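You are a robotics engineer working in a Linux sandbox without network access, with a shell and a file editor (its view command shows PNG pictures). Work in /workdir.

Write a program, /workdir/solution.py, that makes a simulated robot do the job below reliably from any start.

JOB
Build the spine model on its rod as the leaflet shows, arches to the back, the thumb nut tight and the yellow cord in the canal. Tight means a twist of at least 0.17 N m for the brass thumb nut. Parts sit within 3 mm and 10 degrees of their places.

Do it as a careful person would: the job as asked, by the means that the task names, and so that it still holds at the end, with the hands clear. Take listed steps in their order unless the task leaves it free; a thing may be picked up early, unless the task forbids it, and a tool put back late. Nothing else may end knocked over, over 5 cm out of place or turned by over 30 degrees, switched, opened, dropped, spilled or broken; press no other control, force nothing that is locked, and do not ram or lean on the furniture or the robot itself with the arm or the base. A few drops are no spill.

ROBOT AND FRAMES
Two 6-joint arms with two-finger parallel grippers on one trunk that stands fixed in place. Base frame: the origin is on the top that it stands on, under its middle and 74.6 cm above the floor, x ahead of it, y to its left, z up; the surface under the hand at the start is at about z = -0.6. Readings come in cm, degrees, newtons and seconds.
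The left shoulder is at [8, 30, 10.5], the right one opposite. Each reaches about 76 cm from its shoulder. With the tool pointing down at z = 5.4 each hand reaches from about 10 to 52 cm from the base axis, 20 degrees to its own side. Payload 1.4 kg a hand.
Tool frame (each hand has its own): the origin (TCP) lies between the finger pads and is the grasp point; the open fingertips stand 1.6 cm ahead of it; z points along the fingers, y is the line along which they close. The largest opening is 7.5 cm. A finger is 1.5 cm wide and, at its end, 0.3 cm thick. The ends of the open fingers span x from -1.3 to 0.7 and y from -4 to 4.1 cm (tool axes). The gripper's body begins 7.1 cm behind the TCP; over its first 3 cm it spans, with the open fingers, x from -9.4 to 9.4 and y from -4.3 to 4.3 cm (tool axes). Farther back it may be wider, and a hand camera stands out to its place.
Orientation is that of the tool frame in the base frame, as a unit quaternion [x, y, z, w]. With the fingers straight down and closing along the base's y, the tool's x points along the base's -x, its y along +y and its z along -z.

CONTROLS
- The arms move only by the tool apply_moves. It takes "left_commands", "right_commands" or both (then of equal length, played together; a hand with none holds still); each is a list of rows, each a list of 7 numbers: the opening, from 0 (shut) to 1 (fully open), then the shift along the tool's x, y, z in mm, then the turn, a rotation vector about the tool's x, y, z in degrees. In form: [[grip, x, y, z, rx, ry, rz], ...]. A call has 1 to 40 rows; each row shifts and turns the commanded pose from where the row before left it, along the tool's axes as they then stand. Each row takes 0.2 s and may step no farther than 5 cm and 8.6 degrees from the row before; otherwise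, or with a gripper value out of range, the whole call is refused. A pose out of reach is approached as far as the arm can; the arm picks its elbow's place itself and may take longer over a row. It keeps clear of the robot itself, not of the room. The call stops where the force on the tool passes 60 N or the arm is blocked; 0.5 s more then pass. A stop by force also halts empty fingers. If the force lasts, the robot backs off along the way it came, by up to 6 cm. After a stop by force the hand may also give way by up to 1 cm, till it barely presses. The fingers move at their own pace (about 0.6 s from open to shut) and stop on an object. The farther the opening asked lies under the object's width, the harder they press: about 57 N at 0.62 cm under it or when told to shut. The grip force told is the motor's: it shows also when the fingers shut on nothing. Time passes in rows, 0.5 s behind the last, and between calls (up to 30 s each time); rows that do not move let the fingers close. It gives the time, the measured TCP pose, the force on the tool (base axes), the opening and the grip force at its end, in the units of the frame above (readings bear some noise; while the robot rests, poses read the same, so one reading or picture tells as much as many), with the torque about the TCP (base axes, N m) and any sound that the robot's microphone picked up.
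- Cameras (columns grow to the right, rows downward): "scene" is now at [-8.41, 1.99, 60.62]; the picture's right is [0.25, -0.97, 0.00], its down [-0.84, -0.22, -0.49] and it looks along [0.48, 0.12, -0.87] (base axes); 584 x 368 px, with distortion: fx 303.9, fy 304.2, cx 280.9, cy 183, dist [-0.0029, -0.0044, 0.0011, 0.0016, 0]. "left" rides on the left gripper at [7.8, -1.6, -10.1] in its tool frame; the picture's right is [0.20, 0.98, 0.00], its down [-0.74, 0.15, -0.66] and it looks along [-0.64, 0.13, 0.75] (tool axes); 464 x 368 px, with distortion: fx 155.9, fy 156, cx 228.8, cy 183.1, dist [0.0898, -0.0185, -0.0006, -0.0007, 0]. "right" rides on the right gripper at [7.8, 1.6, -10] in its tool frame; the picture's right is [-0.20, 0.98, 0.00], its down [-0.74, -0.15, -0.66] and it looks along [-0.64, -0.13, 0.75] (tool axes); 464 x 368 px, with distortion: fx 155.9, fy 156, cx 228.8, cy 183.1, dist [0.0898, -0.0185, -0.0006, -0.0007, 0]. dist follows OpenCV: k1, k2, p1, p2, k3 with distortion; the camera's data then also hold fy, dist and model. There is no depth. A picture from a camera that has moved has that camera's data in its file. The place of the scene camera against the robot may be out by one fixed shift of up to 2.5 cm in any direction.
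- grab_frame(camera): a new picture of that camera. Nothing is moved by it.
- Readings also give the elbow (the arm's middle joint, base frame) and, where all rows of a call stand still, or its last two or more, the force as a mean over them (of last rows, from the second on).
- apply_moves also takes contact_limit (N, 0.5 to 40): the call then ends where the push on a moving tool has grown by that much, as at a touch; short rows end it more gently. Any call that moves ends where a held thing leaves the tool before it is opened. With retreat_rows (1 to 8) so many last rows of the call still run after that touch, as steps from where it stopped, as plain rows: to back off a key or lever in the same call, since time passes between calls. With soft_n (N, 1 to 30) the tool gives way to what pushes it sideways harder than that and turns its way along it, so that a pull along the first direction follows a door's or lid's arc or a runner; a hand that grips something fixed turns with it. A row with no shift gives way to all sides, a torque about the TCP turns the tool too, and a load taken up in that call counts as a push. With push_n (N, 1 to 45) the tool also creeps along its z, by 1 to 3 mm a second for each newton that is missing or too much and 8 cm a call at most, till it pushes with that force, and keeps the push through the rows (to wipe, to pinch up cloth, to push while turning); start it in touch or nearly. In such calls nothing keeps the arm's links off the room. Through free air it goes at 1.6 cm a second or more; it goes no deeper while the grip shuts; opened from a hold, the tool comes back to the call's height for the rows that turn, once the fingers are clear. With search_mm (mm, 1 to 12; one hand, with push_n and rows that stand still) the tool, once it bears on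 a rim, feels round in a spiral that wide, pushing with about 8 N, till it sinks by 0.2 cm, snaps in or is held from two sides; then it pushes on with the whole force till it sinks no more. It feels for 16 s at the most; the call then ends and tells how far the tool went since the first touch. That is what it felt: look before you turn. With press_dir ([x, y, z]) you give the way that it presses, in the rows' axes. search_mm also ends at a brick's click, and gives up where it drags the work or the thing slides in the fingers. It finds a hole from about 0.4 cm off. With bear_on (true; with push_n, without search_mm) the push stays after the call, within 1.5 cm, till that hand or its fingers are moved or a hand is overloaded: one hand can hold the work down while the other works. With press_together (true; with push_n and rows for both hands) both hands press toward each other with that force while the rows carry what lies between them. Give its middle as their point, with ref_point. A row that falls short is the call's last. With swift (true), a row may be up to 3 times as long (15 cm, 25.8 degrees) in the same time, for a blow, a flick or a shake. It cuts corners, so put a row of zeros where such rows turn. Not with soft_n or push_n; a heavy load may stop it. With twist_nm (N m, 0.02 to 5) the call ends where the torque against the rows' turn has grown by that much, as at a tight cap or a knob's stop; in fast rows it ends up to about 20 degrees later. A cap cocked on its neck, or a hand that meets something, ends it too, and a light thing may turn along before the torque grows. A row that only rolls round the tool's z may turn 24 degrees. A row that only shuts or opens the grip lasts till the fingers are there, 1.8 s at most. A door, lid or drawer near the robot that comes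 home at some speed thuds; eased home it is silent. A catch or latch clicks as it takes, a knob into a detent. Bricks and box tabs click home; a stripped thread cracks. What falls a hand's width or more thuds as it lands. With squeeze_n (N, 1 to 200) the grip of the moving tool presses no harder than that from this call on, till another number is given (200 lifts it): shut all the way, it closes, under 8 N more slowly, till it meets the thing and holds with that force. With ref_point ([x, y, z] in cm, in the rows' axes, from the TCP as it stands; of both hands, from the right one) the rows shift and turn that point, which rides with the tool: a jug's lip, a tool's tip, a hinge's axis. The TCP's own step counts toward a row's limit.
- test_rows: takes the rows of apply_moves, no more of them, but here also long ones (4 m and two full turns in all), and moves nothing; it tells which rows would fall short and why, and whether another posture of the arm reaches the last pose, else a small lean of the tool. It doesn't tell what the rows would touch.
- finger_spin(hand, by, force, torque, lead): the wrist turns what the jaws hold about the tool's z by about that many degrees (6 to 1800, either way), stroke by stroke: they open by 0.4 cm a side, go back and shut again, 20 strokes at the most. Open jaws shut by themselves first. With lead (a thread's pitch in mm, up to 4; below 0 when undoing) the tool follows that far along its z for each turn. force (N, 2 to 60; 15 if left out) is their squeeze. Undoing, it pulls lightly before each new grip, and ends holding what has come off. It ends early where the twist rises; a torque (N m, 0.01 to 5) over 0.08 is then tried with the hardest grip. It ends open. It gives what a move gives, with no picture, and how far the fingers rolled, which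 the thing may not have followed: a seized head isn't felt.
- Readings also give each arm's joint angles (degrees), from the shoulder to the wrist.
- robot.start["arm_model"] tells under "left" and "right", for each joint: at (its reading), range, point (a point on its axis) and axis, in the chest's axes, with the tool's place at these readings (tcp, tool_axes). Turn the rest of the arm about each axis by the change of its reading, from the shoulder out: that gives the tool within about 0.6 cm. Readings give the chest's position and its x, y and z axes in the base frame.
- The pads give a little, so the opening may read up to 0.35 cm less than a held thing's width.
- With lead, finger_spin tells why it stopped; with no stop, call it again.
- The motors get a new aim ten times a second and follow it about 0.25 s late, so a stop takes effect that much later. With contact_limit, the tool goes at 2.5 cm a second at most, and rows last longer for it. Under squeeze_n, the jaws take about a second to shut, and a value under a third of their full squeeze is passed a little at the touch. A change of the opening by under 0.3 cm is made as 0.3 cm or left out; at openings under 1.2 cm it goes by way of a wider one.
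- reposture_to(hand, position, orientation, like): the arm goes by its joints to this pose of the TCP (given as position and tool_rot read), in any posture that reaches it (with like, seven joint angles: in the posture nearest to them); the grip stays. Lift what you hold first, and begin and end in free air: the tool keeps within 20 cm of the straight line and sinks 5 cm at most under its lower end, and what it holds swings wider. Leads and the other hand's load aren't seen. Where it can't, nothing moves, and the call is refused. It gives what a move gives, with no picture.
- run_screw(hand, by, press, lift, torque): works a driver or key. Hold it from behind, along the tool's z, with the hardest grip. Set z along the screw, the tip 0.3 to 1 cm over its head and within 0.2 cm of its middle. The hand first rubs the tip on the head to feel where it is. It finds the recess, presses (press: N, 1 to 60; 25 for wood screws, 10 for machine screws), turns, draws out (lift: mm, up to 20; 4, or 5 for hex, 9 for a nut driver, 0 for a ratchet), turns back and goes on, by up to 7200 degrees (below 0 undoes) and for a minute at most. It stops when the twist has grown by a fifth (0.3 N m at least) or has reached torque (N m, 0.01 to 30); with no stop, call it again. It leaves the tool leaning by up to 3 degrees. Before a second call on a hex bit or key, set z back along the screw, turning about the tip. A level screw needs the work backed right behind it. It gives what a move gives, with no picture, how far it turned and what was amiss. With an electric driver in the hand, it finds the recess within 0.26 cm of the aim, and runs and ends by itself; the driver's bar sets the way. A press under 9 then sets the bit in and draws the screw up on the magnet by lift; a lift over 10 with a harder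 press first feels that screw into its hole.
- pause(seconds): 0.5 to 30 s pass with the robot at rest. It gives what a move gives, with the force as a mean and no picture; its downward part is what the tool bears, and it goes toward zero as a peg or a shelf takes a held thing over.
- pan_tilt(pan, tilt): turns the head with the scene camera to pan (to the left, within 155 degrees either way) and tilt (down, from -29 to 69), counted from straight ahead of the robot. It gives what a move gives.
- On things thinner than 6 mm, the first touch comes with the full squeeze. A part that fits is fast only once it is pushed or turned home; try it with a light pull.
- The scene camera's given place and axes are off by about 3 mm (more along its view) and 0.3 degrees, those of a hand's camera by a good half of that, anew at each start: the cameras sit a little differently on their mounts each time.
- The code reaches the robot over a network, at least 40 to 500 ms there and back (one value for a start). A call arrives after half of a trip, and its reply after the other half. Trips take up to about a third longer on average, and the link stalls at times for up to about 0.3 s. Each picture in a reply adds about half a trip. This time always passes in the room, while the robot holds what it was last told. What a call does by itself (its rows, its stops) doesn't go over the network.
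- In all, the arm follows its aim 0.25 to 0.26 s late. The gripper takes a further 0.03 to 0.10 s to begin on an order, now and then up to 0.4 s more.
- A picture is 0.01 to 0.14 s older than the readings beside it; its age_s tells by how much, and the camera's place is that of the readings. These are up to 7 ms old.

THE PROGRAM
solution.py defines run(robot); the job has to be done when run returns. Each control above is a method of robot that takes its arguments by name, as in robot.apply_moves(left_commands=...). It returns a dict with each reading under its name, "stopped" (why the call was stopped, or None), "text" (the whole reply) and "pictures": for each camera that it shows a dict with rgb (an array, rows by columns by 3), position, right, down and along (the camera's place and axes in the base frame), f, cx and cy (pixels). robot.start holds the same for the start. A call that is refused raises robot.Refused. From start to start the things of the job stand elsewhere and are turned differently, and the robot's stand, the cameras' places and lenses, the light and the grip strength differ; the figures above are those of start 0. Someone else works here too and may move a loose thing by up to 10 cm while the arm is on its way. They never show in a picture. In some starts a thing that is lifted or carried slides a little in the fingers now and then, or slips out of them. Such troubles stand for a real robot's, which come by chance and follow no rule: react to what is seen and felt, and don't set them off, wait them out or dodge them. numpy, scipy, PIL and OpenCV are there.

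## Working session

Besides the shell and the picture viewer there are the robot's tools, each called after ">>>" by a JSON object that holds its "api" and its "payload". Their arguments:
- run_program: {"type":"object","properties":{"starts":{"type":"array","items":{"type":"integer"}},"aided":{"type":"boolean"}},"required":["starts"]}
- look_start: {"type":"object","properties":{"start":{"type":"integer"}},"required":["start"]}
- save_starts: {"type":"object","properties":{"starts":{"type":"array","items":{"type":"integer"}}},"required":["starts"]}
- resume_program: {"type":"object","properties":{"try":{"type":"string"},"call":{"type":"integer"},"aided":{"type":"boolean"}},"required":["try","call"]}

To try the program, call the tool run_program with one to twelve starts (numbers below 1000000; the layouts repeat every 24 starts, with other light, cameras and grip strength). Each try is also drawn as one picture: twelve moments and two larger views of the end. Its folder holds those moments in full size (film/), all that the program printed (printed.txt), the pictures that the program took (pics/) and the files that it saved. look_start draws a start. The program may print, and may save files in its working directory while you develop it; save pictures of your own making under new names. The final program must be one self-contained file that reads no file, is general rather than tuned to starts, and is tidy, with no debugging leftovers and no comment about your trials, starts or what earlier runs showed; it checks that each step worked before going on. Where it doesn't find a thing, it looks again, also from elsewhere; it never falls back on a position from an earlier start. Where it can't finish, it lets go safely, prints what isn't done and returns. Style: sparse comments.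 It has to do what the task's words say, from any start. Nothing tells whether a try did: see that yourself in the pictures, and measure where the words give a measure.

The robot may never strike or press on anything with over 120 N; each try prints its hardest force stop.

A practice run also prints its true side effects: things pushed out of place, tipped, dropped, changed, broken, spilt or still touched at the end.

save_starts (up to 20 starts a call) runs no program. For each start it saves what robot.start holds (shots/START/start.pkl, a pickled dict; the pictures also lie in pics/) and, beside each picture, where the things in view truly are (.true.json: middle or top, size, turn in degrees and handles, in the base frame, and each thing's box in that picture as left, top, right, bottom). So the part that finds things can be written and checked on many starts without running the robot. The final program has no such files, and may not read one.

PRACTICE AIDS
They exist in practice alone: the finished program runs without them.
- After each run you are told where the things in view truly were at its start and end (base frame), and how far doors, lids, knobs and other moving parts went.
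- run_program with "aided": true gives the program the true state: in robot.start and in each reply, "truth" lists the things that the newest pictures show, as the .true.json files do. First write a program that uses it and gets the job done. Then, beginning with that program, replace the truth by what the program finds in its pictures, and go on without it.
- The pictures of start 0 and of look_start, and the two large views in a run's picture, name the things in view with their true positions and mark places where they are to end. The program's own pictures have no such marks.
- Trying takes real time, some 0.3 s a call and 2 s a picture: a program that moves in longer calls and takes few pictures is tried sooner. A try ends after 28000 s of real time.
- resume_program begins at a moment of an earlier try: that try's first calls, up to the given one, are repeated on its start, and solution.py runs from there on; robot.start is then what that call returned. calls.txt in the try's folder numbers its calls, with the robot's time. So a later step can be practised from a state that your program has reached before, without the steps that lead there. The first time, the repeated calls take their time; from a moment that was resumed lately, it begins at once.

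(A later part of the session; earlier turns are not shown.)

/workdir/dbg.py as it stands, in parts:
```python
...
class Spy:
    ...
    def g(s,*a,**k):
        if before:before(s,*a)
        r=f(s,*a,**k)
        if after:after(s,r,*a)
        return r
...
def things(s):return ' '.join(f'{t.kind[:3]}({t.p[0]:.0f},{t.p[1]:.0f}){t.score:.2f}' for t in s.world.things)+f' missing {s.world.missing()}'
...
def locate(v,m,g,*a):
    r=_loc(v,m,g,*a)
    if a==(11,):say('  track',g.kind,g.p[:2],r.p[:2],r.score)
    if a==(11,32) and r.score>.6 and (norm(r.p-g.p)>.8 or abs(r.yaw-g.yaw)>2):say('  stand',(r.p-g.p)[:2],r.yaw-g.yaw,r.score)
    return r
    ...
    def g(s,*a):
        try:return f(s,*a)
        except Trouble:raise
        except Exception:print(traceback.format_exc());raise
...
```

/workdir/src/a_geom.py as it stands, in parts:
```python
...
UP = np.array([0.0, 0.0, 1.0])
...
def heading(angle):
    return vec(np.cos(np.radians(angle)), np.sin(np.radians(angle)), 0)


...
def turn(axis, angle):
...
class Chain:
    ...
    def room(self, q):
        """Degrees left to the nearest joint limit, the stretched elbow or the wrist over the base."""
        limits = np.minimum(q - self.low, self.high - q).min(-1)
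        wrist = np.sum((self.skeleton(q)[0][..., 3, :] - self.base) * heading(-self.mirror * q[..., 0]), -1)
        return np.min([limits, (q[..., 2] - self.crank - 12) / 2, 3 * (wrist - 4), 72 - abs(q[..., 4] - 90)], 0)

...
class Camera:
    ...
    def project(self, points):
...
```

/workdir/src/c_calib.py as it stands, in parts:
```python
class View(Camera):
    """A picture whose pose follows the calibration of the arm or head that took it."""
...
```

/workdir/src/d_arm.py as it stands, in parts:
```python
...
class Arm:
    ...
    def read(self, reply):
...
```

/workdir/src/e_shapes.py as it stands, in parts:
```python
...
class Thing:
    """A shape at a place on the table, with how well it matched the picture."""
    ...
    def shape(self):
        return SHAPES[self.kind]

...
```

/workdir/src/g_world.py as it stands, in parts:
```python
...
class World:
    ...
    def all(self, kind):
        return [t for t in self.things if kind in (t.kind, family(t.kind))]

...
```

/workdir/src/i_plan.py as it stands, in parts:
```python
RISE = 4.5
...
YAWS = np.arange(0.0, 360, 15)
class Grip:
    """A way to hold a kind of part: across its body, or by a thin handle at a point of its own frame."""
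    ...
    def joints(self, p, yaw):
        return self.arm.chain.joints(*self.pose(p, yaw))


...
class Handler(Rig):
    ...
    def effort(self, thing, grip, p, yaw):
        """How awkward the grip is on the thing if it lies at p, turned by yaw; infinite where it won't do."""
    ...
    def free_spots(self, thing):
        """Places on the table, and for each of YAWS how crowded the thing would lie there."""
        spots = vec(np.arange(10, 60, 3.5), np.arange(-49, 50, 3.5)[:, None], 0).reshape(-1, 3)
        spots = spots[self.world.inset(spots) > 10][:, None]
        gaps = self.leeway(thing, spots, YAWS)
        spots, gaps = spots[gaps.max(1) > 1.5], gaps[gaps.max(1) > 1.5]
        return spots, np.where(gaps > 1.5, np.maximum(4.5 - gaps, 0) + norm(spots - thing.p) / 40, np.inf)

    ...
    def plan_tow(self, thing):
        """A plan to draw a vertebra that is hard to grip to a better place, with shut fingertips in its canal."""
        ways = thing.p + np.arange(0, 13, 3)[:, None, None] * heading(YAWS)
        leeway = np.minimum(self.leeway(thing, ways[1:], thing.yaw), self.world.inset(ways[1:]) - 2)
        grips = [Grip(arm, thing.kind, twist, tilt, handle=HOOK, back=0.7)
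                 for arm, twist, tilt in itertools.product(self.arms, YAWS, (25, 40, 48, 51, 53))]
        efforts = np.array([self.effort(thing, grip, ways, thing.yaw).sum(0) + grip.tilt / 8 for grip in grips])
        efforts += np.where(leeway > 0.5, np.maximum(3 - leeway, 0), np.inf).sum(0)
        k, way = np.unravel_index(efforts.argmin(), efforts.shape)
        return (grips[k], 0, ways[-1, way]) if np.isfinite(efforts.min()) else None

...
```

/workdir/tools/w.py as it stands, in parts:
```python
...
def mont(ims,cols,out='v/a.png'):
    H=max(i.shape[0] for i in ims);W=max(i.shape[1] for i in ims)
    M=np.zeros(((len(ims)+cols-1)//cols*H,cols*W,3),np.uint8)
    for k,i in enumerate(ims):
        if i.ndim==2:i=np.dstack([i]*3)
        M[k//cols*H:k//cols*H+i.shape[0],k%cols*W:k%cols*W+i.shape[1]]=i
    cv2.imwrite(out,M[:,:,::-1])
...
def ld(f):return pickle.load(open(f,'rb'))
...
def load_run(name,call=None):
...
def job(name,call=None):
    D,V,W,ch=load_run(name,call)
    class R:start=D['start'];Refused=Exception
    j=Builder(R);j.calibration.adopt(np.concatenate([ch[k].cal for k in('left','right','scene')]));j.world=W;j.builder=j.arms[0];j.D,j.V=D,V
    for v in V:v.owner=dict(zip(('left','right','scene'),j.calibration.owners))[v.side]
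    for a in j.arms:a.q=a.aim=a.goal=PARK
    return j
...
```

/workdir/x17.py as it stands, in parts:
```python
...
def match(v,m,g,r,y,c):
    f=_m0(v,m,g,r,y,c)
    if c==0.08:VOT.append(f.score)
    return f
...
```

>>> {"api": "run_program", "payload": {"starts": [244,268,292,316,220,4,302,291], "aided": true}}

```text
start 244: the program ran to its end; ended at 347 s after 158 calls; force stops 0; side effects: none; picture: runs/063_start244/film.png
truly, at the start (base frame, cm): spinal disc middle [28.6, 36.0, 0.3], turned 159.0 degrees; red tipped vertebra middle [37.0, 44.4, 1.2], turned -1.0 degrees; spinal disc middle [13.4, -0.6, 0.3], turned -51.0 degrees; orange tipped vertebra middle [13.2, 43.1, 1.2], turned 138.0 degrees; spinal disc middle [16.9, 8.3, 0.3], turned 167.0 degrees; yellow tipped vertebra middle [17.6, 70.7, 1.1], turned -9.0 degrees; spinal disc middle [49.8, 8.6, 0.3], turned 49.0 degrees; green tipped vertebra middle [16.7, 19.9, 1.1], turned 63.0 degrees; spinal disc middle [25.9, 6.0, 0.3], turned 42.0 degrees; blue tipped vertebra middle [57.3, 72.1, 1.1], turned -4.0 degrees; spinal disc middle [49.0, -1.5, 0.3], turned -176.0 degrees; purple tipped vertebra middle [15.9, 59.2, 1.0], turned 98.0 degrees; black collar middle [41.3, -4.0, 0.3], turned 30.0 degrees; spinal cord model middle [43.6, -0.8, 0.7], turned 176.0 degrees; brass thumb nut middle [37.9, 5.0, 0.6], turned -35.0 degrees; spine stand middle [35.7, 20.8, 13.5], turned -90.0 degrees
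truly, at the end (base frame, cm): spinal disc middle [28.6, 36.0, 0.3], turned 159.0 degrees; red tipped vertebra middle [34.1, 51.6, 1.2], turned 11.0 degrees; spinal disc middle [13.4, -0.6, 0.3], turned -51.0 degrees; orange tipped vertebra middle [3.3, 57.3, 1.2], turned 22.0 degrees; spinal disc middle [16.9, 8.3, 0.3], turned 167.0 degrees; yellow tipped vertebra middle [17.6, 70.7, 1.1], turned -9.0 degrees; spinal disc middle [49.8, 8.6, 0.3], turned 49.0 degrees; green tipped vertebra middle [16.7, 19.9, 1.1], turned 63.0 degrees; spinal disc middle [25.9, 6.0, 0.3], turned 42.0 degrees; blue tipped vertebra middle [25.8, 51.6, 1.1], turned -30.0 degrees; spinal disc middle [49.0, -1.5, 0.3], turned -176.0 degrees; purple tipped vertebra middle [15.9, 59.2, 1.0], turned 98.0 degrees; black collar middle [41.3, -4.0, 0.3], turned 30.0 degrees; spinal cord model middle [43.6, -0.8, 0.7], turned 176.0 degrees; brass thumb nut middle [37.9, 5.0, 0.6], turned -35.0 degrees

start 268: the program ran to its end; ended at 463 s after 188 calls; force stops 0; side effects: none; picture: runs/063_start268/film.png
truly, at the start (base frame, cm): spinal disc middle [28.6, 36.0, 0.3], turned 159.0 degrees; red tipped vertebra middle [37.0, 44.4, 1.2], turned -1.0 degrees; spinal disc middle [13.4, -0.6, 0.3], turned -51.0 degrees; orange tipped vertebra middle [13.2, 43.1, 1.2], turned 138.0 degrees; spinal disc middle [16.9, 8.3, 0.3], turned 167.0 degrees; yellow tipped vertebra middle [17.6, 70.7, 1.1], turned -9.0 degrees; spinal disc middle [49.8, 8.6, 0.3], turned 49.0 degrees; green tipped vertebra middle [16.7, 19.9, 1.1], turned 63.0 degrees; spinal disc middle [25.9, 6.0, 0.3], turned 42.0 degrees; blue tipped vertebra middle [57.3, 72.1, 1.1], turned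 -4.0 degrees; spinal disc middle [49.0, -1.5, 0.3], turned -176.0 degrees; purple tipped vertebra middle [15.9, 59.2, 1.0], turned 98.0 degrees; black collar middle [41.4, -4.0, 0.3], turned 30.0 degrees; spinal cord model middle [44.1, -0.8, 0.7], turned -177.0 degrees; brass thumb nut middle [37.9, 5.0, 0.6], turned -35.0 degrees; spine stand middle [35.7, 20.8, 13.5], turned -90.0 degrees
truly, at the end (base frame, cm): spinal disc middle [28.6, 36.0, 0.3], turned 159.0 degrees; red tipped vertebra middle [37.0, 44.4, 1.2], turned -1.0 degrees; spinal disc middle [13.4, -0.6, 0.3], turned -51.0 degrees; orange tipped vertebra middle [13.2, 43.1, 1.2], turned 138.0 degrees; spinal disc middle [16.9, 8.3, 0.3], turned 167.0 degrees; yellow tipped vertebra middle [17.6, 70.7, 1.1], turned -9.0 degrees; spinal disc middle [49.8, 8.6, 0.3], turned 49.0 degrees; green tipped vertebra middle [25.8, -9.2, 1.1], turned -151.0 degrees; spinal disc middle [25.9, 6.0, 0.3], turned 42.0 degrees; blue tipped vertebra middle [25.9, 51.6, 1.1], turned -31.0 degrees; spinal disc middle [49.0, -1.5, 0.3], turned -176.0 degrees; purple tipped vertebra middle [26.9, 62.7, 1.0], turned 53.0 degrees; black collar middle [41.4, -4.0, 0.3], turned 30.0 degrees; spinal cord model middle [44.1, -0.8, 0.7], turned -177.0 degrees; brass thumb nut middle [37.9, 5.0, 0.6], turned -35.0 degrees; cord holder middle [44.1, -18.2, 3.8], turned -90.0 degrees

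start 292: the program ran to its end; ended at 586 s after 219 calls; force stops 0; side effects: none; picture: runs/063_start292/film.png
truly, at the start (base frame, cm): spinal disc middle [28.6, 36.0, 0.3], turned 159.0 degrees; red tipped vertebra middle [37.0, 44.4, 1.2], turned -1.0 degrees; spinal disc middle [13.4, -0.6, 0.3], turned -51.0 degrees; orange tipped vertebra middle [13.2, 43.1, 1.2], turned 138.0 degrees; spinal disc middle [16.9, 8.3, 0.3], turned 167.0 degrees; yellow tipped vertebra middle [17.6, 70.7, 1.1], turned -9.0 degrees; spinal disc middle [49.8, 8.6, 0.3], turned 49.0 degrees; green tipped vertebra middle [16.7, 19.9, 1.1], turned 63.0 degrees; spinal disc middle [25.9, 6.0, 0.3], turned 42.0 degrees; blue tipped vertebra middle [57.3, 72.1, 1.1], turned -4.0 degrees; spinal disc middle [49.0, -1.5, 0.3], turned -176.0 degrees; purple tipped vertebra middle [15.9, 59.2, 1.0], turned 98.0 degrees; black collar middle [41.5, -4.0, 0.3], turned 30.0 degrees; spinal cord model middle [44.7, -0.7, 0.7], turned -148.0 degrees; brass thumb nut middle [37.9, 5.0, 0.6], turned -35.0 degrees; spine stand middle [35.7, 20.8, 13.5], turned -90.0 degrees
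truly, at the end (base frame, cm): spinal disc middle [28.6, 36.0, 0.3], turned 159.0 degrees; red tipped vertebra middle [40.4, 55.5, 1.2], turned 2.0 degrees; spinal disc middle [13.4, -0.6, 0.3], turned -51.0 degrees; orange tipped vertebra middle [13.2, 43.1, 1.2], turned 138.0 degrees; spinal disc middle [16.9, 8.3, 0.3], turned 167.0 degrees; yellow tipped vertebra middle [17.6, 70.7, 1.1], turned -9.0 degrees; spinal disc middle [49.8, 8.6, 0.3], turned 49.0 degrees; green tipped vertebra middle [16.7, 19.9, 1.1], turned 63.0 degrees; spinal disc middle [25.9, 6.0, 0.3], turned 42.0 degrees; blue tipped vertebra middle [29.3, 51.4, 1.1], turned -30.0 degrees; spinal disc middle [49.0, -1.5, 0.3], turned -176.0 degrees; purple tipped vertebra middle [18.6, 59.6, 4.2], turned 62.0 degrees; black collar middle [41.5, -4.0, 0.3], turned 30.0 degrees; spinal cord model middle [44.7, -0.7, 0.7], turned -148.0 degrees; brass thumb nut middle [37.9, 5.0, 0.6], turned -35.0 degrees

start 316: the program ran to its end; ended at 426 s after 186 calls; force stops 0; side effects: none; picture: runs/063_start316/film.png
truly, at the start (base frame, cm): spinal disc middle [28.6, 36.0, 0.3], turned 159.0 degrees; red tipped vertebra middle [37.0, 44.4, 1.2], turned -1.0 degrees; spinal disc middle [13.4, -0.6, 0.3], turned -51.0 degrees; orange tipped vertebra middle [13.2, 43.1, 1.2], turned 138.0 degrees; spinal disc middle [16.9, 8.3, 0.3], turned 167.0 degrees; yellow tipped vertebra middle [17.6, 70.7, 1.1], turned -9.0 degrees; spinal disc middle [49.8, 8.6, 0.3], turned 49.0 degrees; green tipped vertebra middle [16.7, 19.9, 1.1], turned 63.0 degrees; spinal disc middle [25.9, 6.0, 0.3], turned 42.0 degrees; blue tipped vertebra middle [57.3, 72.1, 1.1], turned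 -4.0 degrees; spinal disc middle [49.0, -1.5, 0.3], turned -176.0 degrees; purple tipped vertebra middle [15.9, 59.2, 1.0], turned 98.0 degrees; black collar middle [41.4, -4.0, 0.3], turned 30.0 degrees; spinal cord model middle [43.9, -0.7, 0.7], turned -179.0 degrees; brass thumb nut middle [37.9, 5.0, 0.6], turned -35.0 degrees; spine stand middle [35.7, 20.8, 13.5], turned -90.0 degrees
truly, at the end (base frame, cm): spinal disc middle [28.6, 36.0, 0.3], turned 159.0 degrees; red tipped vertebra middle [37.2, 42.6, 1.2], turned -76.0 degrees; spinal disc middle [13.4, -0.6, 0.3], turned -51.0 degrees; orange tipped vertebra middle [4.6, 57.5, 3.6], turned 115.0 degrees; spinal disc middle [16.9, 8.3, 0.3], turned 167.0 degrees; spinal disc middle [49.8, 8.6, 0.3], turned 49.0 degrees; green tipped vertebra middle [16.7, 19.9, 1.1], turned 63.0 degrees; spinal disc middle [25.9, 6.0, 0.3], turned 42.0 degrees; blue tipped vertebra middle [29.1, 51.3, 1.1], turned -32.0 degrees; spinal disc middle [49.0, -1.5, 0.3], turned -176.0 degrees; purple tipped vertebra middle [15.9, 59.2, 1.0], turned 98.0 degrees; black collar middle [41.4, -4.0, 0.3], turned 30.0 degrees; spinal cord model middle [43.9, -0.7, 0.7], turned -179.0 degrees; brass thumb nut middle [37.9, 5.0, 0.6], turned -35.0 degrees; leaflet middle [56.1, 41.0, 13.2], turned -90.0 degrees; spine stand middle [35.7, 20.8, 13.5], turned -90.0 degrees

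start 220: the program ran to its end; ended at 380 s after 176 calls; force stops 0; side effects: none; picture: runs/063_start220/film.png
truly, at the start (base frame, cm): spinal disc middle [28.6, 36.0, 0.3], turned 159.0 degrees; red tipped vertebra middle [37.0, 44.4, 1.2], turned -1.0 degrees; spinal disc middle [13.4, -0.6, 0.3], turned -51.0 degrees; orange tipped vertebra middle [13.2, 43.1, 1.2], turned 138.0 degrees; spinal disc middle [16.9, 8.3, 0.3], turned 167.0 degrees; yellow tipped vertebra middle [17.6, 70.7, 1.1], turned -9.0 degrees; spinal disc middle [49.8, 8.6, 0.3], turned 49.0 degrees; green tipped vertebra middle [16.7, 19.9, 1.1], turned 63.0 degrees; spinal disc middle [25.9, 6.0, 0.3], turned 42.0 degrees; blue tipped vertebra middle [57.3, 72.1, 1.1], turned -4.0 degrees; spinal disc middle [49.0, -1.5, 0.3], turned -176.0 degrees; purple tipped vertebra middle [15.9, 59.2, 1.0], turned 98.0 degrees; black collar middle [41.4, -4.0, 0.3], turned 30.0 degrees; spinal cord model middle [45.9, -1.0, 0.7], turned -23.0 degrees; brass thumb nut middle [37.9, 5.0, 0.6], turned -35.0 degrees; spine stand middle [35.7, 20.8, 13.5], turned -90.0 degrees
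truly, at the end (base frame, cm): spinal disc middle [28.6, 36.0, 0.3], turned 159.0 degrees; red tipped vertebra middle [37.0, 44.4, 1.2], turned -1.0 degrees; spinal disc middle [13.4, -0.6, 0.3], turned -51.0 degrees; orange tipped vertebra middle [13.2, 43.1, 1.2], turned 138.0 degrees; spinal disc middle [16.9, 8.3, 0.3], turned 167.0 degrees; yellow tipped vertebra middle [25.4, -9.4, 1.1], turned -151.0 degrees; spinal disc middle [49.8, 8.6, 0.3], turned 49.0 degrees; green tipped vertebra middle [23.2, 30.2, 1.1], turned -19.0 degrees; spinal disc middle [25.9, 6.0, 0.3], turned 42.0 degrees; blue tipped vertebra middle [29.2, 51.4, 1.1], turned -31.0 degrees; spinal disc middle [49.0, -1.5, 0.3], turned -176.0 degrees; purple tipped vertebra middle [15.9, 59.2, 1.0], turned 98.0 degrees; black collar middle [41.4, -4.0, 0.3], turned 30.0 degrees; brass thumb nut middle [37.9, 5.0, 0.6], turned -35.0 degrees; cord holder middle [44.1, -18.2, 3.8], turned -90.0 degrees; spine stand middle [35.7, 20.8, 13.5], turned -90.0 degrees

start 4: the program ran to its end; ended at 491 s after 195 calls; force stops 0; side effects: none; picture: runs/063_start4/film.png
truly, at the start (base frame, cm): spinal disc middle [28.6, 36.0, 0.3], turned 159.0 degrees; red tipped vertebra middle [37.0, 44.4, 1.2], turned -1.0 degrees; spinal disc middle [13.4, -0.6, 0.3], turned -51.0 degrees; orange tipped vertebra middle [13.2, 43.1, 1.2], turned 138.0 degrees; spinal disc middle [16.9, 8.3, 0.3], turned 167.0 degrees; yellow tipped vertebra middle [17.6, 70.7, 1.1], turned -9.0 degrees; spinal disc middle [49.8, 8.6, 0.3], turned 49.0 degrees; green tipped vertebra middle [16.7, 19.9, 1.1], turned 63.0 degrees; spinal disc middle [25.9, 6.0, 0.3], turned 42.0 degrees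; blue tipped vertebra middle [57.3, 72.1, 1.1], turned -4.0 degrees; spinal disc middle [49.0, -1.5, 0.3], turned -176.0 degrees; purple tipped vertebra middle [15.9, 59.2, 1.0], turned 98.0 degrees; black collar middle [41.4, -4.0, 0.3], turned 30.0 degrees; spinal cord model middle [44.1, -0.7, 0.7], turned -177.0 degrees; brass thumb nut middle [37.9, 5.0, 0.6], turned -35.0 degrees; spine stand middle [35.7, 20.8, 13.5], turned -90.0 degrees
truly, at the end (base frame, cm): spinal disc middle [28.6, 36.0, 0.3], turned 159.0 degrees; red tipped vertebra middle [37.0, 44.4, 1.2], turned -1.0 degrees; spinal disc middle [13.4, -0.6, 0.3], turned -51.0 degrees; orange tipped vertebra middle [17.5, 49.6, 4.4], turned 176.0 degrees; spinal disc middle [16.9, 8.3, 0.3], turned 167.0 degrees; yellow tipped vertebra middle [28.7, 67.7, 1.1], turned -54.0 degrees; spinal disc middle [49.8, 8.6, 0.3], turned 49.0 degrees; green tipped vertebra middle [16.7, 19.9, 1.1], turned 63.0 degrees; spinal disc middle [25.9, 6.0, 0.3], turned 42.0 degrees; blue tipped vertebra middle [29.2, 51.5, 1.1], turned -30.0 degrees; spinal disc middle [49.0, -1.5, 0.3], turned -176.0 degrees; purple tipped vertebra middle [15.8, 58.7, 1.0], turned 98.0 degrees; black collar middle [41.4, -4.0, 0.3], turned 30.0 degrees; spinal cord model middle [44.1, -0.7, 0.7], turned -177.0 degrees; brass thumb nut middle [37.9, 5.0, 0.6], turned -35.0 degrees

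start 302: the program ran to its end; ended at 317 s after 136 calls; force stops 0; side effects: none; picture: runs/063_start302/film.png
truly, at the start (base frame, cm): spinal disc middle [46.5, -34.0, -0.3], turned 146.0 degrees; red tipped vertebra middle [14.6, -7.9, 0.6], turned 120.0 degrees; spinal disc middle [57.9, -26.3, -0.3], turned -103.0 degrees; orange tipped vertebra middle [21.1, -24.2, 0.6], turned -48.0 degrees; spinal disc middle [30.7, -40.5, -0.3], turned 131.0 degrees; yellow tipped vertebra middle [17.4, 20.8, 0.5], turned 17.0 degrees; spinal disc middle [53.1, -14.8, -0.3], turned -154.0 degrees; green tipped vertebra middle [43.7, 1.6, 0.5], turned -48.0 degrees; spinal disc middle [38.7, -34.9, -0.3], turned -105.0 degrees; blue tipped vertebra middle [34.4, 25.9, 0.5], turned -141.0 degrees; spinal disc middle [29.7, -56.9, -0.3], turned -6.0 degrees; purple tipped vertebra middle [30.3, 13.6, 0.4], turned -69.0 degrees; black collar middle [52.9, -30.1, -0.3], turned -11.0 degrees; spinal cord model middle [39.4, -48.6, 0.1], turned -152.0 degrees; spine stand middle [38.5, -17.7, 12.9], turned -83.0 degrees; leaflet middle [60.7, 11.4, 12.5], turned -83.0 degrees
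truly, at the end (base frame, cm): spinal disc middle [46.5, -34.0, -0.3], turned 146.0 degrees; red tipped vertebra middle [14.6, -7.9, 0.6], turned 120.0 degrees; spinal disc middle [57.9, -26.3, -0.3], turned -103.0 degrees; orange tipped vertebra middle [21.1, -24.2, 0.6], turned -48.0 degrees; spinal disc middle [30.7, -40.5, -0.3], turned 131.0 degrees; yellow tipped vertebra middle [17.4, 20.8, 0.5], turned 17.0 degrees; spinal disc middle [53.1, -14.8, -0.3], turned -154.0 degrees; green tipped vertebra middle [29.8, -2.1, 0.5], turned 149.0 degrees; spinal disc middle [38.7, -34.9, -0.3], turned -105.0 degrees; blue tipped vertebra middle [34.4, 25.9, 0.5], turned -141.0 degrees; spinal disc middle [29.7, -56.9, -0.3], turned -6.0 degrees; purple tipped vertebra middle [19.8, 10.9, 0.4], turned -49.0 degrees; black collar middle [52.9, -30.1, -0.3], turned -11.0 degrees; spinal cord model middle [39.4, -48.6, 0.1], turned -152.0 degrees; brass thumb nut middle [70.4, -50.6, 0.0], turned 95.0 degrees

start 291: the program ran to its end; ended at 312 s after 152 calls; force stops 0; side effects: none; picture: runs/063_start291/film.png
truly, at the start (base frame, cm): spinal disc middle [24.0, -5.4, -0.4], turned 79.0 degrees; red tipped vertebra middle [28.6, 49.2, 0.5], turned -156.0 degrees; spinal disc middle [41.2, 0.1, -0.4], turned -82.0 degrees; orange tipped vertebra middle [20.3, 34.1, 0.5], turned 82.0 degrees; spinal disc middle [21.7, 2.0, -0.4], turned -174.0 degrees; yellow tipped vertebra middle [27.3, 63.2, 0.5], turned 158.0 degrees; spinal disc middle [21.2, 9.6, -0.4], turned 115.0 degrees; green tipped vertebra middle [11.3, 53.9, 0.4], turned 82.0 degrees; spinal disc middle [4.1, -11.9, -0.4], turned 71.0 degrees; blue tipped vertebra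 middle [42.4, 61.5, 0.4], turned -27.0 degrees; spinal disc middle [59.7, 13.0, -0.4], turned 44.0 degrees; purple tipped vertebra middle [34.9, 36.6, 0.3], turned -64.0 degrees; black collar middle [27.9, -17.0, -0.3], turned -121.0 degrees; spinal cord model middle [31.8, -11.0, 0.0], turned 105.0 degrees; brass thumb nut middle [53.1, -10.9, -0.1], turned 68.0 degrees; cord holder middle [44.3, -20.0, 3.1], turned -88.0 degrees
truly, at the end (base frame, cm): spinal disc middle [24.0, -5.4, -0.4], turned 79.0 degrees; red tipped vertebra middle [39.8, 46.4, 0.5], turned -143.0 degrees; spinal disc middle [41.2, 0.1, -0.4], turned -82.0 degrees; orange tipped vertebra middle [20.3, 34.1, 0.5], turned 82.0 degrees; spinal disc middle [21.7, 2.0, -0.4], turned -174.0 degrees; spinal disc middle [21.2, 9.6, -0.4], turned 115.0 degrees; green tipped vertebra middle [11.3, 53.9, 0.4], turned 82.0 degrees; spinal disc middle [4.1, -11.9, -0.4], turned 71.0 degrees; blue tipped vertebra middle [42.4, 61.5, 0.4], turned -27.0 degrees; spinal disc middle [59.7, 13.0, -0.4], turned 44.0 degrees; purple tipped vertebra middle [34.7, 34.2, 0.3], turned 75.0 degrees; black collar middle [27.9, -17.0, -0.3], turned -121.0 degrees; spinal cord model middle [31.8, -11.0, 0.0], turned 105.0 degrees; brass thumb nut middle [53.1, -10.9, -0.1], turned 68.0 degrees; spine stand middle [34.6, 18.6, 12.9], turned -88.0 degrees; leaflet middle [59.9, 43.6, 12.5], turned -88.0 degrees
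```

```bash
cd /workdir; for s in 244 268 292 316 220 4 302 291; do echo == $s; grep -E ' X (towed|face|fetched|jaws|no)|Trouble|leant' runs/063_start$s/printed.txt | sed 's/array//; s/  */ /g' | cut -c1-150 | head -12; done
```

```text
== 244
180 X towed blue 300.0 48 from [57.71 69.5 ] goal [44.72 66.3 ] 86.19 (([45.4, 68.4, 1.1]), -4.0, 0) 26
227 X fetched blue
242 X towed orange 240.0 25 from [14.6 45.09] goal [ 6.13 53.6 ] -131.56 (([ 5.1, 51.6, 6.5]), 94.0, 0) 32
Trouble no free way for the arm
321 X face red False [ -4. -57. -59.] (([36.1, 47.7, 1.2]), 120.0, 0)
Trouble the left arm stopped: stopped in row 1 (left hand): the held thing left the tool; the commanded pose is now the measured one
== 268
229 X towed blue 300.0 48 from [57.22 69.46] goal [44.92 66.23] 86.28 (([45.8, 68.7, 1.1]), 17.0, 0) 30
289 X fetched blue
309 X towed purple 225.0 25 from [18.19 59.57] goal [29.99 62.52] -171.98 (([26.9, 62.7, 1. ]), 53.0, 0) 38
Trouble no free way for the arm
394 X face green False [ -2. -25. -27.] (([26.5, -7.8, 1.1]), 31.0, 0)
462 X fetched green
== 292
186 X towed blue 300.0 48 from [57.42 69.49] goal [44.96 66.39] 86.24 (([46. , 68.7, 1.1]), 0.0, 0) 26
Trouble the left arm stopped: stopped in row 4 (left hand): the held thing left the tool; the commanded pose is now the measured one
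276 X face blue False [ -6. -40. -39.] (([29.9, 51.1, 1.1]), -45.0, 0)
299 X fetched blue
316 X towed red 300.0 25 from [36.69 41.76] goal [39.84 53.33] 89.09 (([40.4, 55.5, 1.2]), 2.0, 0) 42
338 X jaws 45 5.35 [19.78 59.87 2.46] [-2.1, -1.9, 0.0] (([18.9, 59.7, 4.2]), 98.0, 90)
Trouble the left arm stopped: fell short
Trouble the purple is not in sight
== 316
190 X towed blue 300.0 48 from [57.99 69.71] goal [44.9 66.5] 86.42 (([45.5, 68.6, 1.1]), -1.0, 0) 26
243 X fetched blue
260 X towed orange 240.0 25 from [14.82 45.28] goal [ 6.26 53.7 ] -131.58 (([ 5.1, 51.4, 6.7]), 94.0, 0) 32
Trouble no free way for the arm
346 X face red False [ -2. -58. -45.] (([35.5, 41.9, 1.2]), 91.0, 0)
425 X fetched red
== 220
177 X towed blue 300.0 48 from [57.36 69.63] goal [44.93 66.4 ] 86.14 (([45.7, 68.6, 1.1]), -3.0, 0) 26
222 X fetched blue
237 X towed green 240.0 25 from [19.04 18.65] goal [25.02 29.18] 153.07 (([23.2, 30.2, 1.1]), -19.0, 0) 32
Trouble the left arm stopped: fell short
319 X face yellow False [ -4. -30. -42.] (([22.6, -4.6, 1.1]), 30.0, 0)
380 X fetched yellow
== 4
175 X towed blue 300.0 48 from [56.57 69.49] goal [44.52 66.1 ] 85.01 (([45.1, 67.9, 1.1]), 0.0, 0) 27
218 X fetched blue
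234 X towed yellow 345.0 25 from [16.83 67.87] goal [28.26 64.7 ] 80.75 (([28.7, 67.7, 1.1]), -54.0, 0) 33
270 X jaws 38 6.1 [16.98 50.55 2.75] [0.3, -0.9, 1.6] (([17.5, 49.8, 4.4]), -180.0, 90)
Trouble the left arm stopped: fell short
Trouble the orange is not in sight
== 302
167 X towed purple 285.0 25 from [27.61 13.23] goal [15.72 9.71] 20.84 (([19.8, 10.9, 0.4]), -49.0, 0) 24
Trouble no free way for the arm
282 X face green False [ -4. -35.] (([30. , -2.5, 0.5]), 150.0, 0)
Trouble the left arm stopped: stopped in row 4 (left hand): the held thing left the tool; the commanded pose is now the measured one
== 291
157 X towed red 105.0 25 from [26.88 51.74] goal [38.35 48.48] -65.86 (([39.8, 46.4, 0.5]), -143.0, 0) 24
207 X jaws 29 5.34 [27.08 47.01 2.51] [-0.8, -0.5, 2.1] (([28.2, 45.6, 3.6]), -166.0, 90)
215 X jaws 30 4.04 [27.55 44.26 1.97] [0.7, -0.2, 0.1] (([28.1, 45.5, 3.6]), -165.0, 90)
225 X jaws 31 5.33 [27.31 46.07 2.63] [0.8, 1.0, 1.5] (([27.4, 48.4, 0.3]), -165.0, 179)
264 X face purple False [ 16. -26.] (([25.8, 47.4, 0.3]), -60.0, 179)
312 X fetched purple
```

```bash
cd /workdir; sed -i 's/YAWS, (25, 40, 48, 51, 53))/YAWS, (44, 48, 51, 53))/' src/i_plan.py; grep -A16 'def upside_down' src/g_world.py; grep -A32 'def look(' src/h_rig.py; grep -A42 '^def match' src/f_vision.py; grep -h '!!' runs/063_start{292,4,220}/printed.txt | grep reach | cut -c1-200; grep -E ' look' runs/063_start291/printed.txt | cut -c1-150
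```

```text
    def upside_down(self, views, thing):
        """Whether a vertebra's knobs and tip stand at the heights that they have when it is inverted."""
        votes = 0
        for view, fit in self.sightings(views, thing, 1.5)[0]:
            for sign, kind in ((-1, thing.kind), (1, "inverted " + thing.kind)):
                guess = Thing(kind, fit.p, colours=fit.colours)
                votes += sign * match(view, self.mask_for(view, thing), guess, 0.5, [fit.yaw], 0.08).score
        return votes > 0.005

    def drop(self, thing):
        self.things.remove(thing)
        self.refuted.append(thing)

    def name_vertebrae(self):
        bones = [t for t in self.parts() if family(t.kind) == "vertebra"]
        names = [name for name in TIPS if all(t in bones for t in self.all(name))]
        misfit = np.zeros((len(bones), len(names)))
    def look(self, arm, thing, near, earlier):
        """A close, steep picture of the thing from a posture like near, along another line than the earlier ones."""
        sights = unit(np.array([(-0.25, 0, 1), (-0.53, 0, 1), (-0.25, 0.55, 1), (-0.25, -0.55, 1)]))
        grid = np.meshgrid(np.arange(0, 360, 15), (-15, 0, 15, 30, 45, 60), range(len(sights)), (17, 20, 25, 32))
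        yaw, tilt, sight, distance = (a.ravel() for a in grid)
        rot = attitude(yaw, tilt)
        rays = apply(rot, sights[sight])
        eyes = thing.p + UP - rays * distance[:, None]
        q = arm.chain.joints(eyes - rot @ self.eye(arm), rot)
        good = ((self.gaps(arm, q, self.world.obstacles()) > 1.8) & (Body(arm.chain, Arm.SPAN).height(q) > 3.6)
                & (rays[:, 2] < -0.4))
        cost = (distance / rays[:, 2] ** 2 + 0.2 * abs(q - near).max(1) + 40 * self.hidden(eyes, thing.p + UP)
                + 10 * abs(sights[sight, 1]) + 3 * self.mistrust(arm, q)
                + sum(60 * (rays @ unit(thing.p - v.p) > 0.88) for v in earlier))
        if not good.any():
            self.forgive()
            raise Trouble(f"no view of the {thing.kind}")
        arm.sync()
        return self.shot(arm, q[good][cost[good].argmin()])

    def outlooks(self, arm, cells):
        """Many free postures, each with how well it would show each of the cells."""
        q = self.lookouts(arm, 5000, (-115, 15, 12, -110, -30, -30), (115, 60, 34, 110, 45, 30))[:900]
        p, rot = arm.chain.pose(q)
        eyes = p + rot @ self.eye(arm)
        rays = cells - eyes[:, None]
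        seen = (apply(unit(rays), rot @ [-0.42, 0, 0.91]) > 0.87) * (unit(rays)[..., 2] < -0.55) * np.minimum(32 / norm(rays), 1) ** 2
        i, k = seen.nonzero()
        seen[i, k] *= ~self.hidden(eyes[i], cells[k])
        return list(zip(seen, itertools.repeat(arm), q))

    def explore(self):
        """Look with the hands at the least seen places on the table till all parts are found."""
def match(view, mask, guess, radius, yaws, cell):
    """The best fit of a thing within radius of the guess, by correlation with its painted likeness."""
    shape, eye = guess.shape, view.p - guess.p
    pixel = norm(eye) / view.matrix[0, 0]
    rise = shape.points[:, 2] - shape.height
    spread = norm(shape.points[:, :2]) * (eye[2] - shape.height) + abs(rise) * norm(eye[:2])
    half = int((min((spread / np.maximum(eye[2] - shape.points[:, 2], 1)).max(), 4 * shape.radius)
                + rim_width(shape, cell)) / cell) + 1
    reach = int(radius / cell) + 1
    image, valid, _ = overhead(view, mask, guess.p + shape.height * UP, half + reach, cell)
    if valid.sum() < 20:
        return Thing(guess.kind, guess.p, guess.yaw)
    colours = shape.colours if guess.colours is None else guess.colours
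    covers = np.array([paint(shape, yaw, eye, half, cell, pixel) for yaw in yaws])
    support = covers.sum(1, keepdims=True)
    channels = OPPONENT * [0.4 if guess.kind == "cord" else 1, 1, 1]
    model = np.einsum("nkyx,kc->ncyx", covers, ((colours - colours[TABLE]) @ channels).astype(np.float32))
    seen = np.moveaxis((image - colours[TABLE]) @ channels, -1, 0)[None].astype(np.float32) * valid
    power = (model ** 2).sum(1, keepdims=True) / np.maximum(support, 1e-3)
    size = [fft.next_fast_len(len(valid), True)] * 2
    seen, seen2, there, model, model2, inside = (fft.rfft2(a, size) for a in (
        seen, (seen ** 2).sum(1, keepdims=True), valid[None, None], model, power, support))

    def total(product):
        return fft.irfft2(product, size)[..., :2 * reach + 1, :2 * reach + 1]

    count = np.maximum(total(there * inside.conj())[:, 0], 1)
    seen_sum, model_sum = total(seen * inside.conj()), total(there * model.conj())
    shared = total((seen * model.conj()).sum(1)) - (seen_sum * model_sum).sum(1) / count
    seen_power = total(seen2 * inside.conj())[:, 0] - (seen_sum ** 2).sum(1) / count + 40 * count
    model_power = abs(total(there * model2.conj())[:, 0])
    shown = np.minimum(count / (support.sum((2, 3))[..., None] + 1), model_power / (power.sum((2, 3))[..., None] + 1))
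    model_power += 20 * count - (model_sum ** 2).sum(1) / count
    score = shared / np.sqrt(abs(seen_power * model_power)) * np.clip(shown * 2.5 - 0.25, 0, shown ** 0.25)
    k, row, col = np.unravel_index(score.argmax(), score.shape)
    shift = vec(col + summit(score[k, row, col - 1:col + 2]) - reach, row + summit(score[k, row - 1:row + 2, col]) - reach, 0)
    yaw = np.interp(k + summit(score[k - 1:k + 2].max((1, 2), initial=-1)), range(len(yaws)), yaws)
    window = np.s_[row:row + 2 * half + 1, col:col + 2 * half + 1]
    cover = (covers[k] * valid[window]).reshape(len(colours), -1)
    unseen = np.where(np.arange(len(colours))[:, None] == TIP, BONE, colours)
    colours = np.linalg.solve(cover @ cover.T + 0.1 * np.eye(len(colours)),
                              cover @ image[window].reshape(-1, 3) + 0.1 * unseen)
    return Thing(guess.kind, guess.p + shift * cell, yaw, score[k, row, col], colours)
340   !! 156 None ['left hand out of reach, approached as far as the arm can: row 2 (row 2: joint 4 at its end (1 is at the shoulder); short by 1.4 cm and 1.0 degrees)']
272   !! 131 None ['left hand out of reach, approached as far as the arm can: row 3 (row 3: joint 4 at its end (1 is at the shoulder); short by 0.7 cm and 0.0 degrees)']
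287   !! 124 None ['left hand out of reach, approached as far as the arm can: row 13 (row 13: joint 4 at its end (1 is at the shoulder); short by 1.1 cm and 3.0 degrees)']
145  look 23 red True [26.88 51.74] [0.12 0.15] -65.86 0.83 (array([28.6, 49.2,  0.5]), -156.0, 0)
162  look 26 purple True [31.63 35.19] [-0.05 -0.29] 26.43 0.87 (array([34.9, 36.6,  0.3]), -64.0, 0)
188  look 28 purple True [27.27 45.56] [-0.25  0.02] 165.96 0.89 (array([25.4, 46. ,  0.3]), 75.0, 0)
235  look 33 purple True [27.38 45.8 ] [-0.12  0.3 ] 464.81 0.89 (array([27.5, 48.4,  0.3]), -165.0, 179)
256  look 35 purple True [27.32 49.  ] [-0.26  0.07] 210.62 0.89 (array([25.8, 47.4,  0.3]), -60.0, 179)
270  look 40 purple True [27.33 48.88] [ 0.01 -0.13] 210.44 0.89 (array([25.8, 47.4,  0.3]), -60.0, 179)
296  look 42 purple True [30.87 38.51] [-0.04  0.06] 330.22 0.89 (array([34.1, 36.8,  0.3]), 61.0, 179)
```

```bash
cd /workdir && cat > /tmp/t.py <<'E'
exec(open('/workdir/tools/w.py').read())
D,V,W,ch=load_run('063_start291')
ims=[]
for k in(33,35,36,37,38,39,40,42):
    p=D['pics'][k]
    if p['side']=='scene':continue
    ch[p['side']].cal=p['cal'];v=View(dict(p['pic'],rgb=cv2.imdecode(p['pic']['rgb'],1)),ch[p['side']],p['q'],p['play'],p['opening'])
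    t=Thing('purple',*{33:([27.38,45.8,0],104.8),42:([30.87,38.51,0],330.2)}.get(k,([27.32,48.95,0],210.5)))
    m=np.ones(v.rgb.shape[:2],np.uint8)
    f=locate(v,m,t,1.5,10);s=[match(v,m,Thing(n,f.p,colours=f.colours),.5,[f.yaw],.08) for n in('purple','inverted purple')]
    e=(v.p-t.p)@turn(2,t.yaw);print(k,e,[round(float(x.score),3) for x in s])
    if k in(36,37,38):
        c=v.project(t.p+UP+2*heading(t.yaw));ims+=[cv2.resize(cv2.getRectSubPix(v.rgb,(110,110),tuple(map(float,c))),(300,300),interpolation=cv2.INTER_CUBIC)]
mont(ims,3)
E
python3 /tmp/t.py
```

```text
33 [ 3.79  0.14 17.26] [0.827, 0.826]
35 [-0.07  0.31 17.64] [0.803, 0.821]
36 [ 0.04  0.25 17.72] [0.802, 0.818]
37 [-0.08 -7.86 15.72] [0.763, 0.758]
38 [ 8.17 -3.87 15.38] [0.851, 0.826]
40 [ 3.89  0.03 17.34] [0.816, 0.816]
42 [-1.21  4.   17.3 ] [0.873, 0.901]
```

View /workdir/v/a.png

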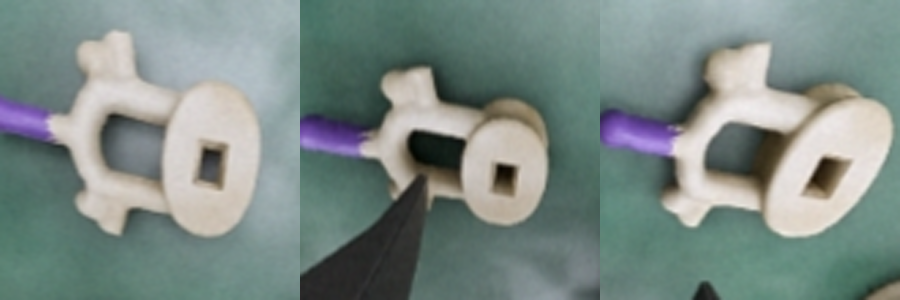

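```bash
cd /workdir && cat > /tmp/t.py <<'E'
exec(open('/workdir/tools/w.py').read())
for r in('063_start244','063_start302','063_start291','061_start295','061_start310','061_start326'):
    j=job(r);S=ld(sorted(glob.glob(f'/workdir/runs/{r}/S*.pkl'))[0]) if glob.glob(f'/workdir/runs/{r}/S*.pkl') else None
    if not S:continue
    a=j.builder=j.arms[S['builder']=='right'];t=j.world.all('green')[0];j.world.things.remove(t)
    spots,cr=j.free_spots(t);cr=cr+np.roll(cr,12,1);s=''
    for lo,hi,back in((-38,52,7),(-28,45,5),(-25,40,5),(-22,40,5)):
        G=[Grip(a,t.kind,180,ti,back=b) for ti in(lo,hi) for b in(0,back)]+[Grip(a,t.kind,180,lo,floor=RISE)]
        e=cr+sum(j.effort(t,g,spots,YAWS) for g in G);k,y=np.unravel_index(e.argmin(),e.shape)
        s+=f' | {np.isfinite(e).sum()} min {e.min():.0f} room {min(a.chain.room(g.joints(spots[k,0],YAWS[y])) for g in G):.0f}'
    print(r,np.isfinite(cr).sum(),s)
E
python3 /tmp/t.py
```

```text
061_start295 1300  | 2 min 15 room 3 | 106 min 6 room 10 | 154 min 4 room 9 | 174 min 4 room 8
061_start310 1626  | 0 min inf room -37 | 71 min 5 room 9 | 108 min 3 room 10 | 124 min 3 room 12
061_start326 1102  | 0 min inf room -31 | 61 min 8 room 7 | 96 min 5 room 9 | 112 min 5 room 9
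```

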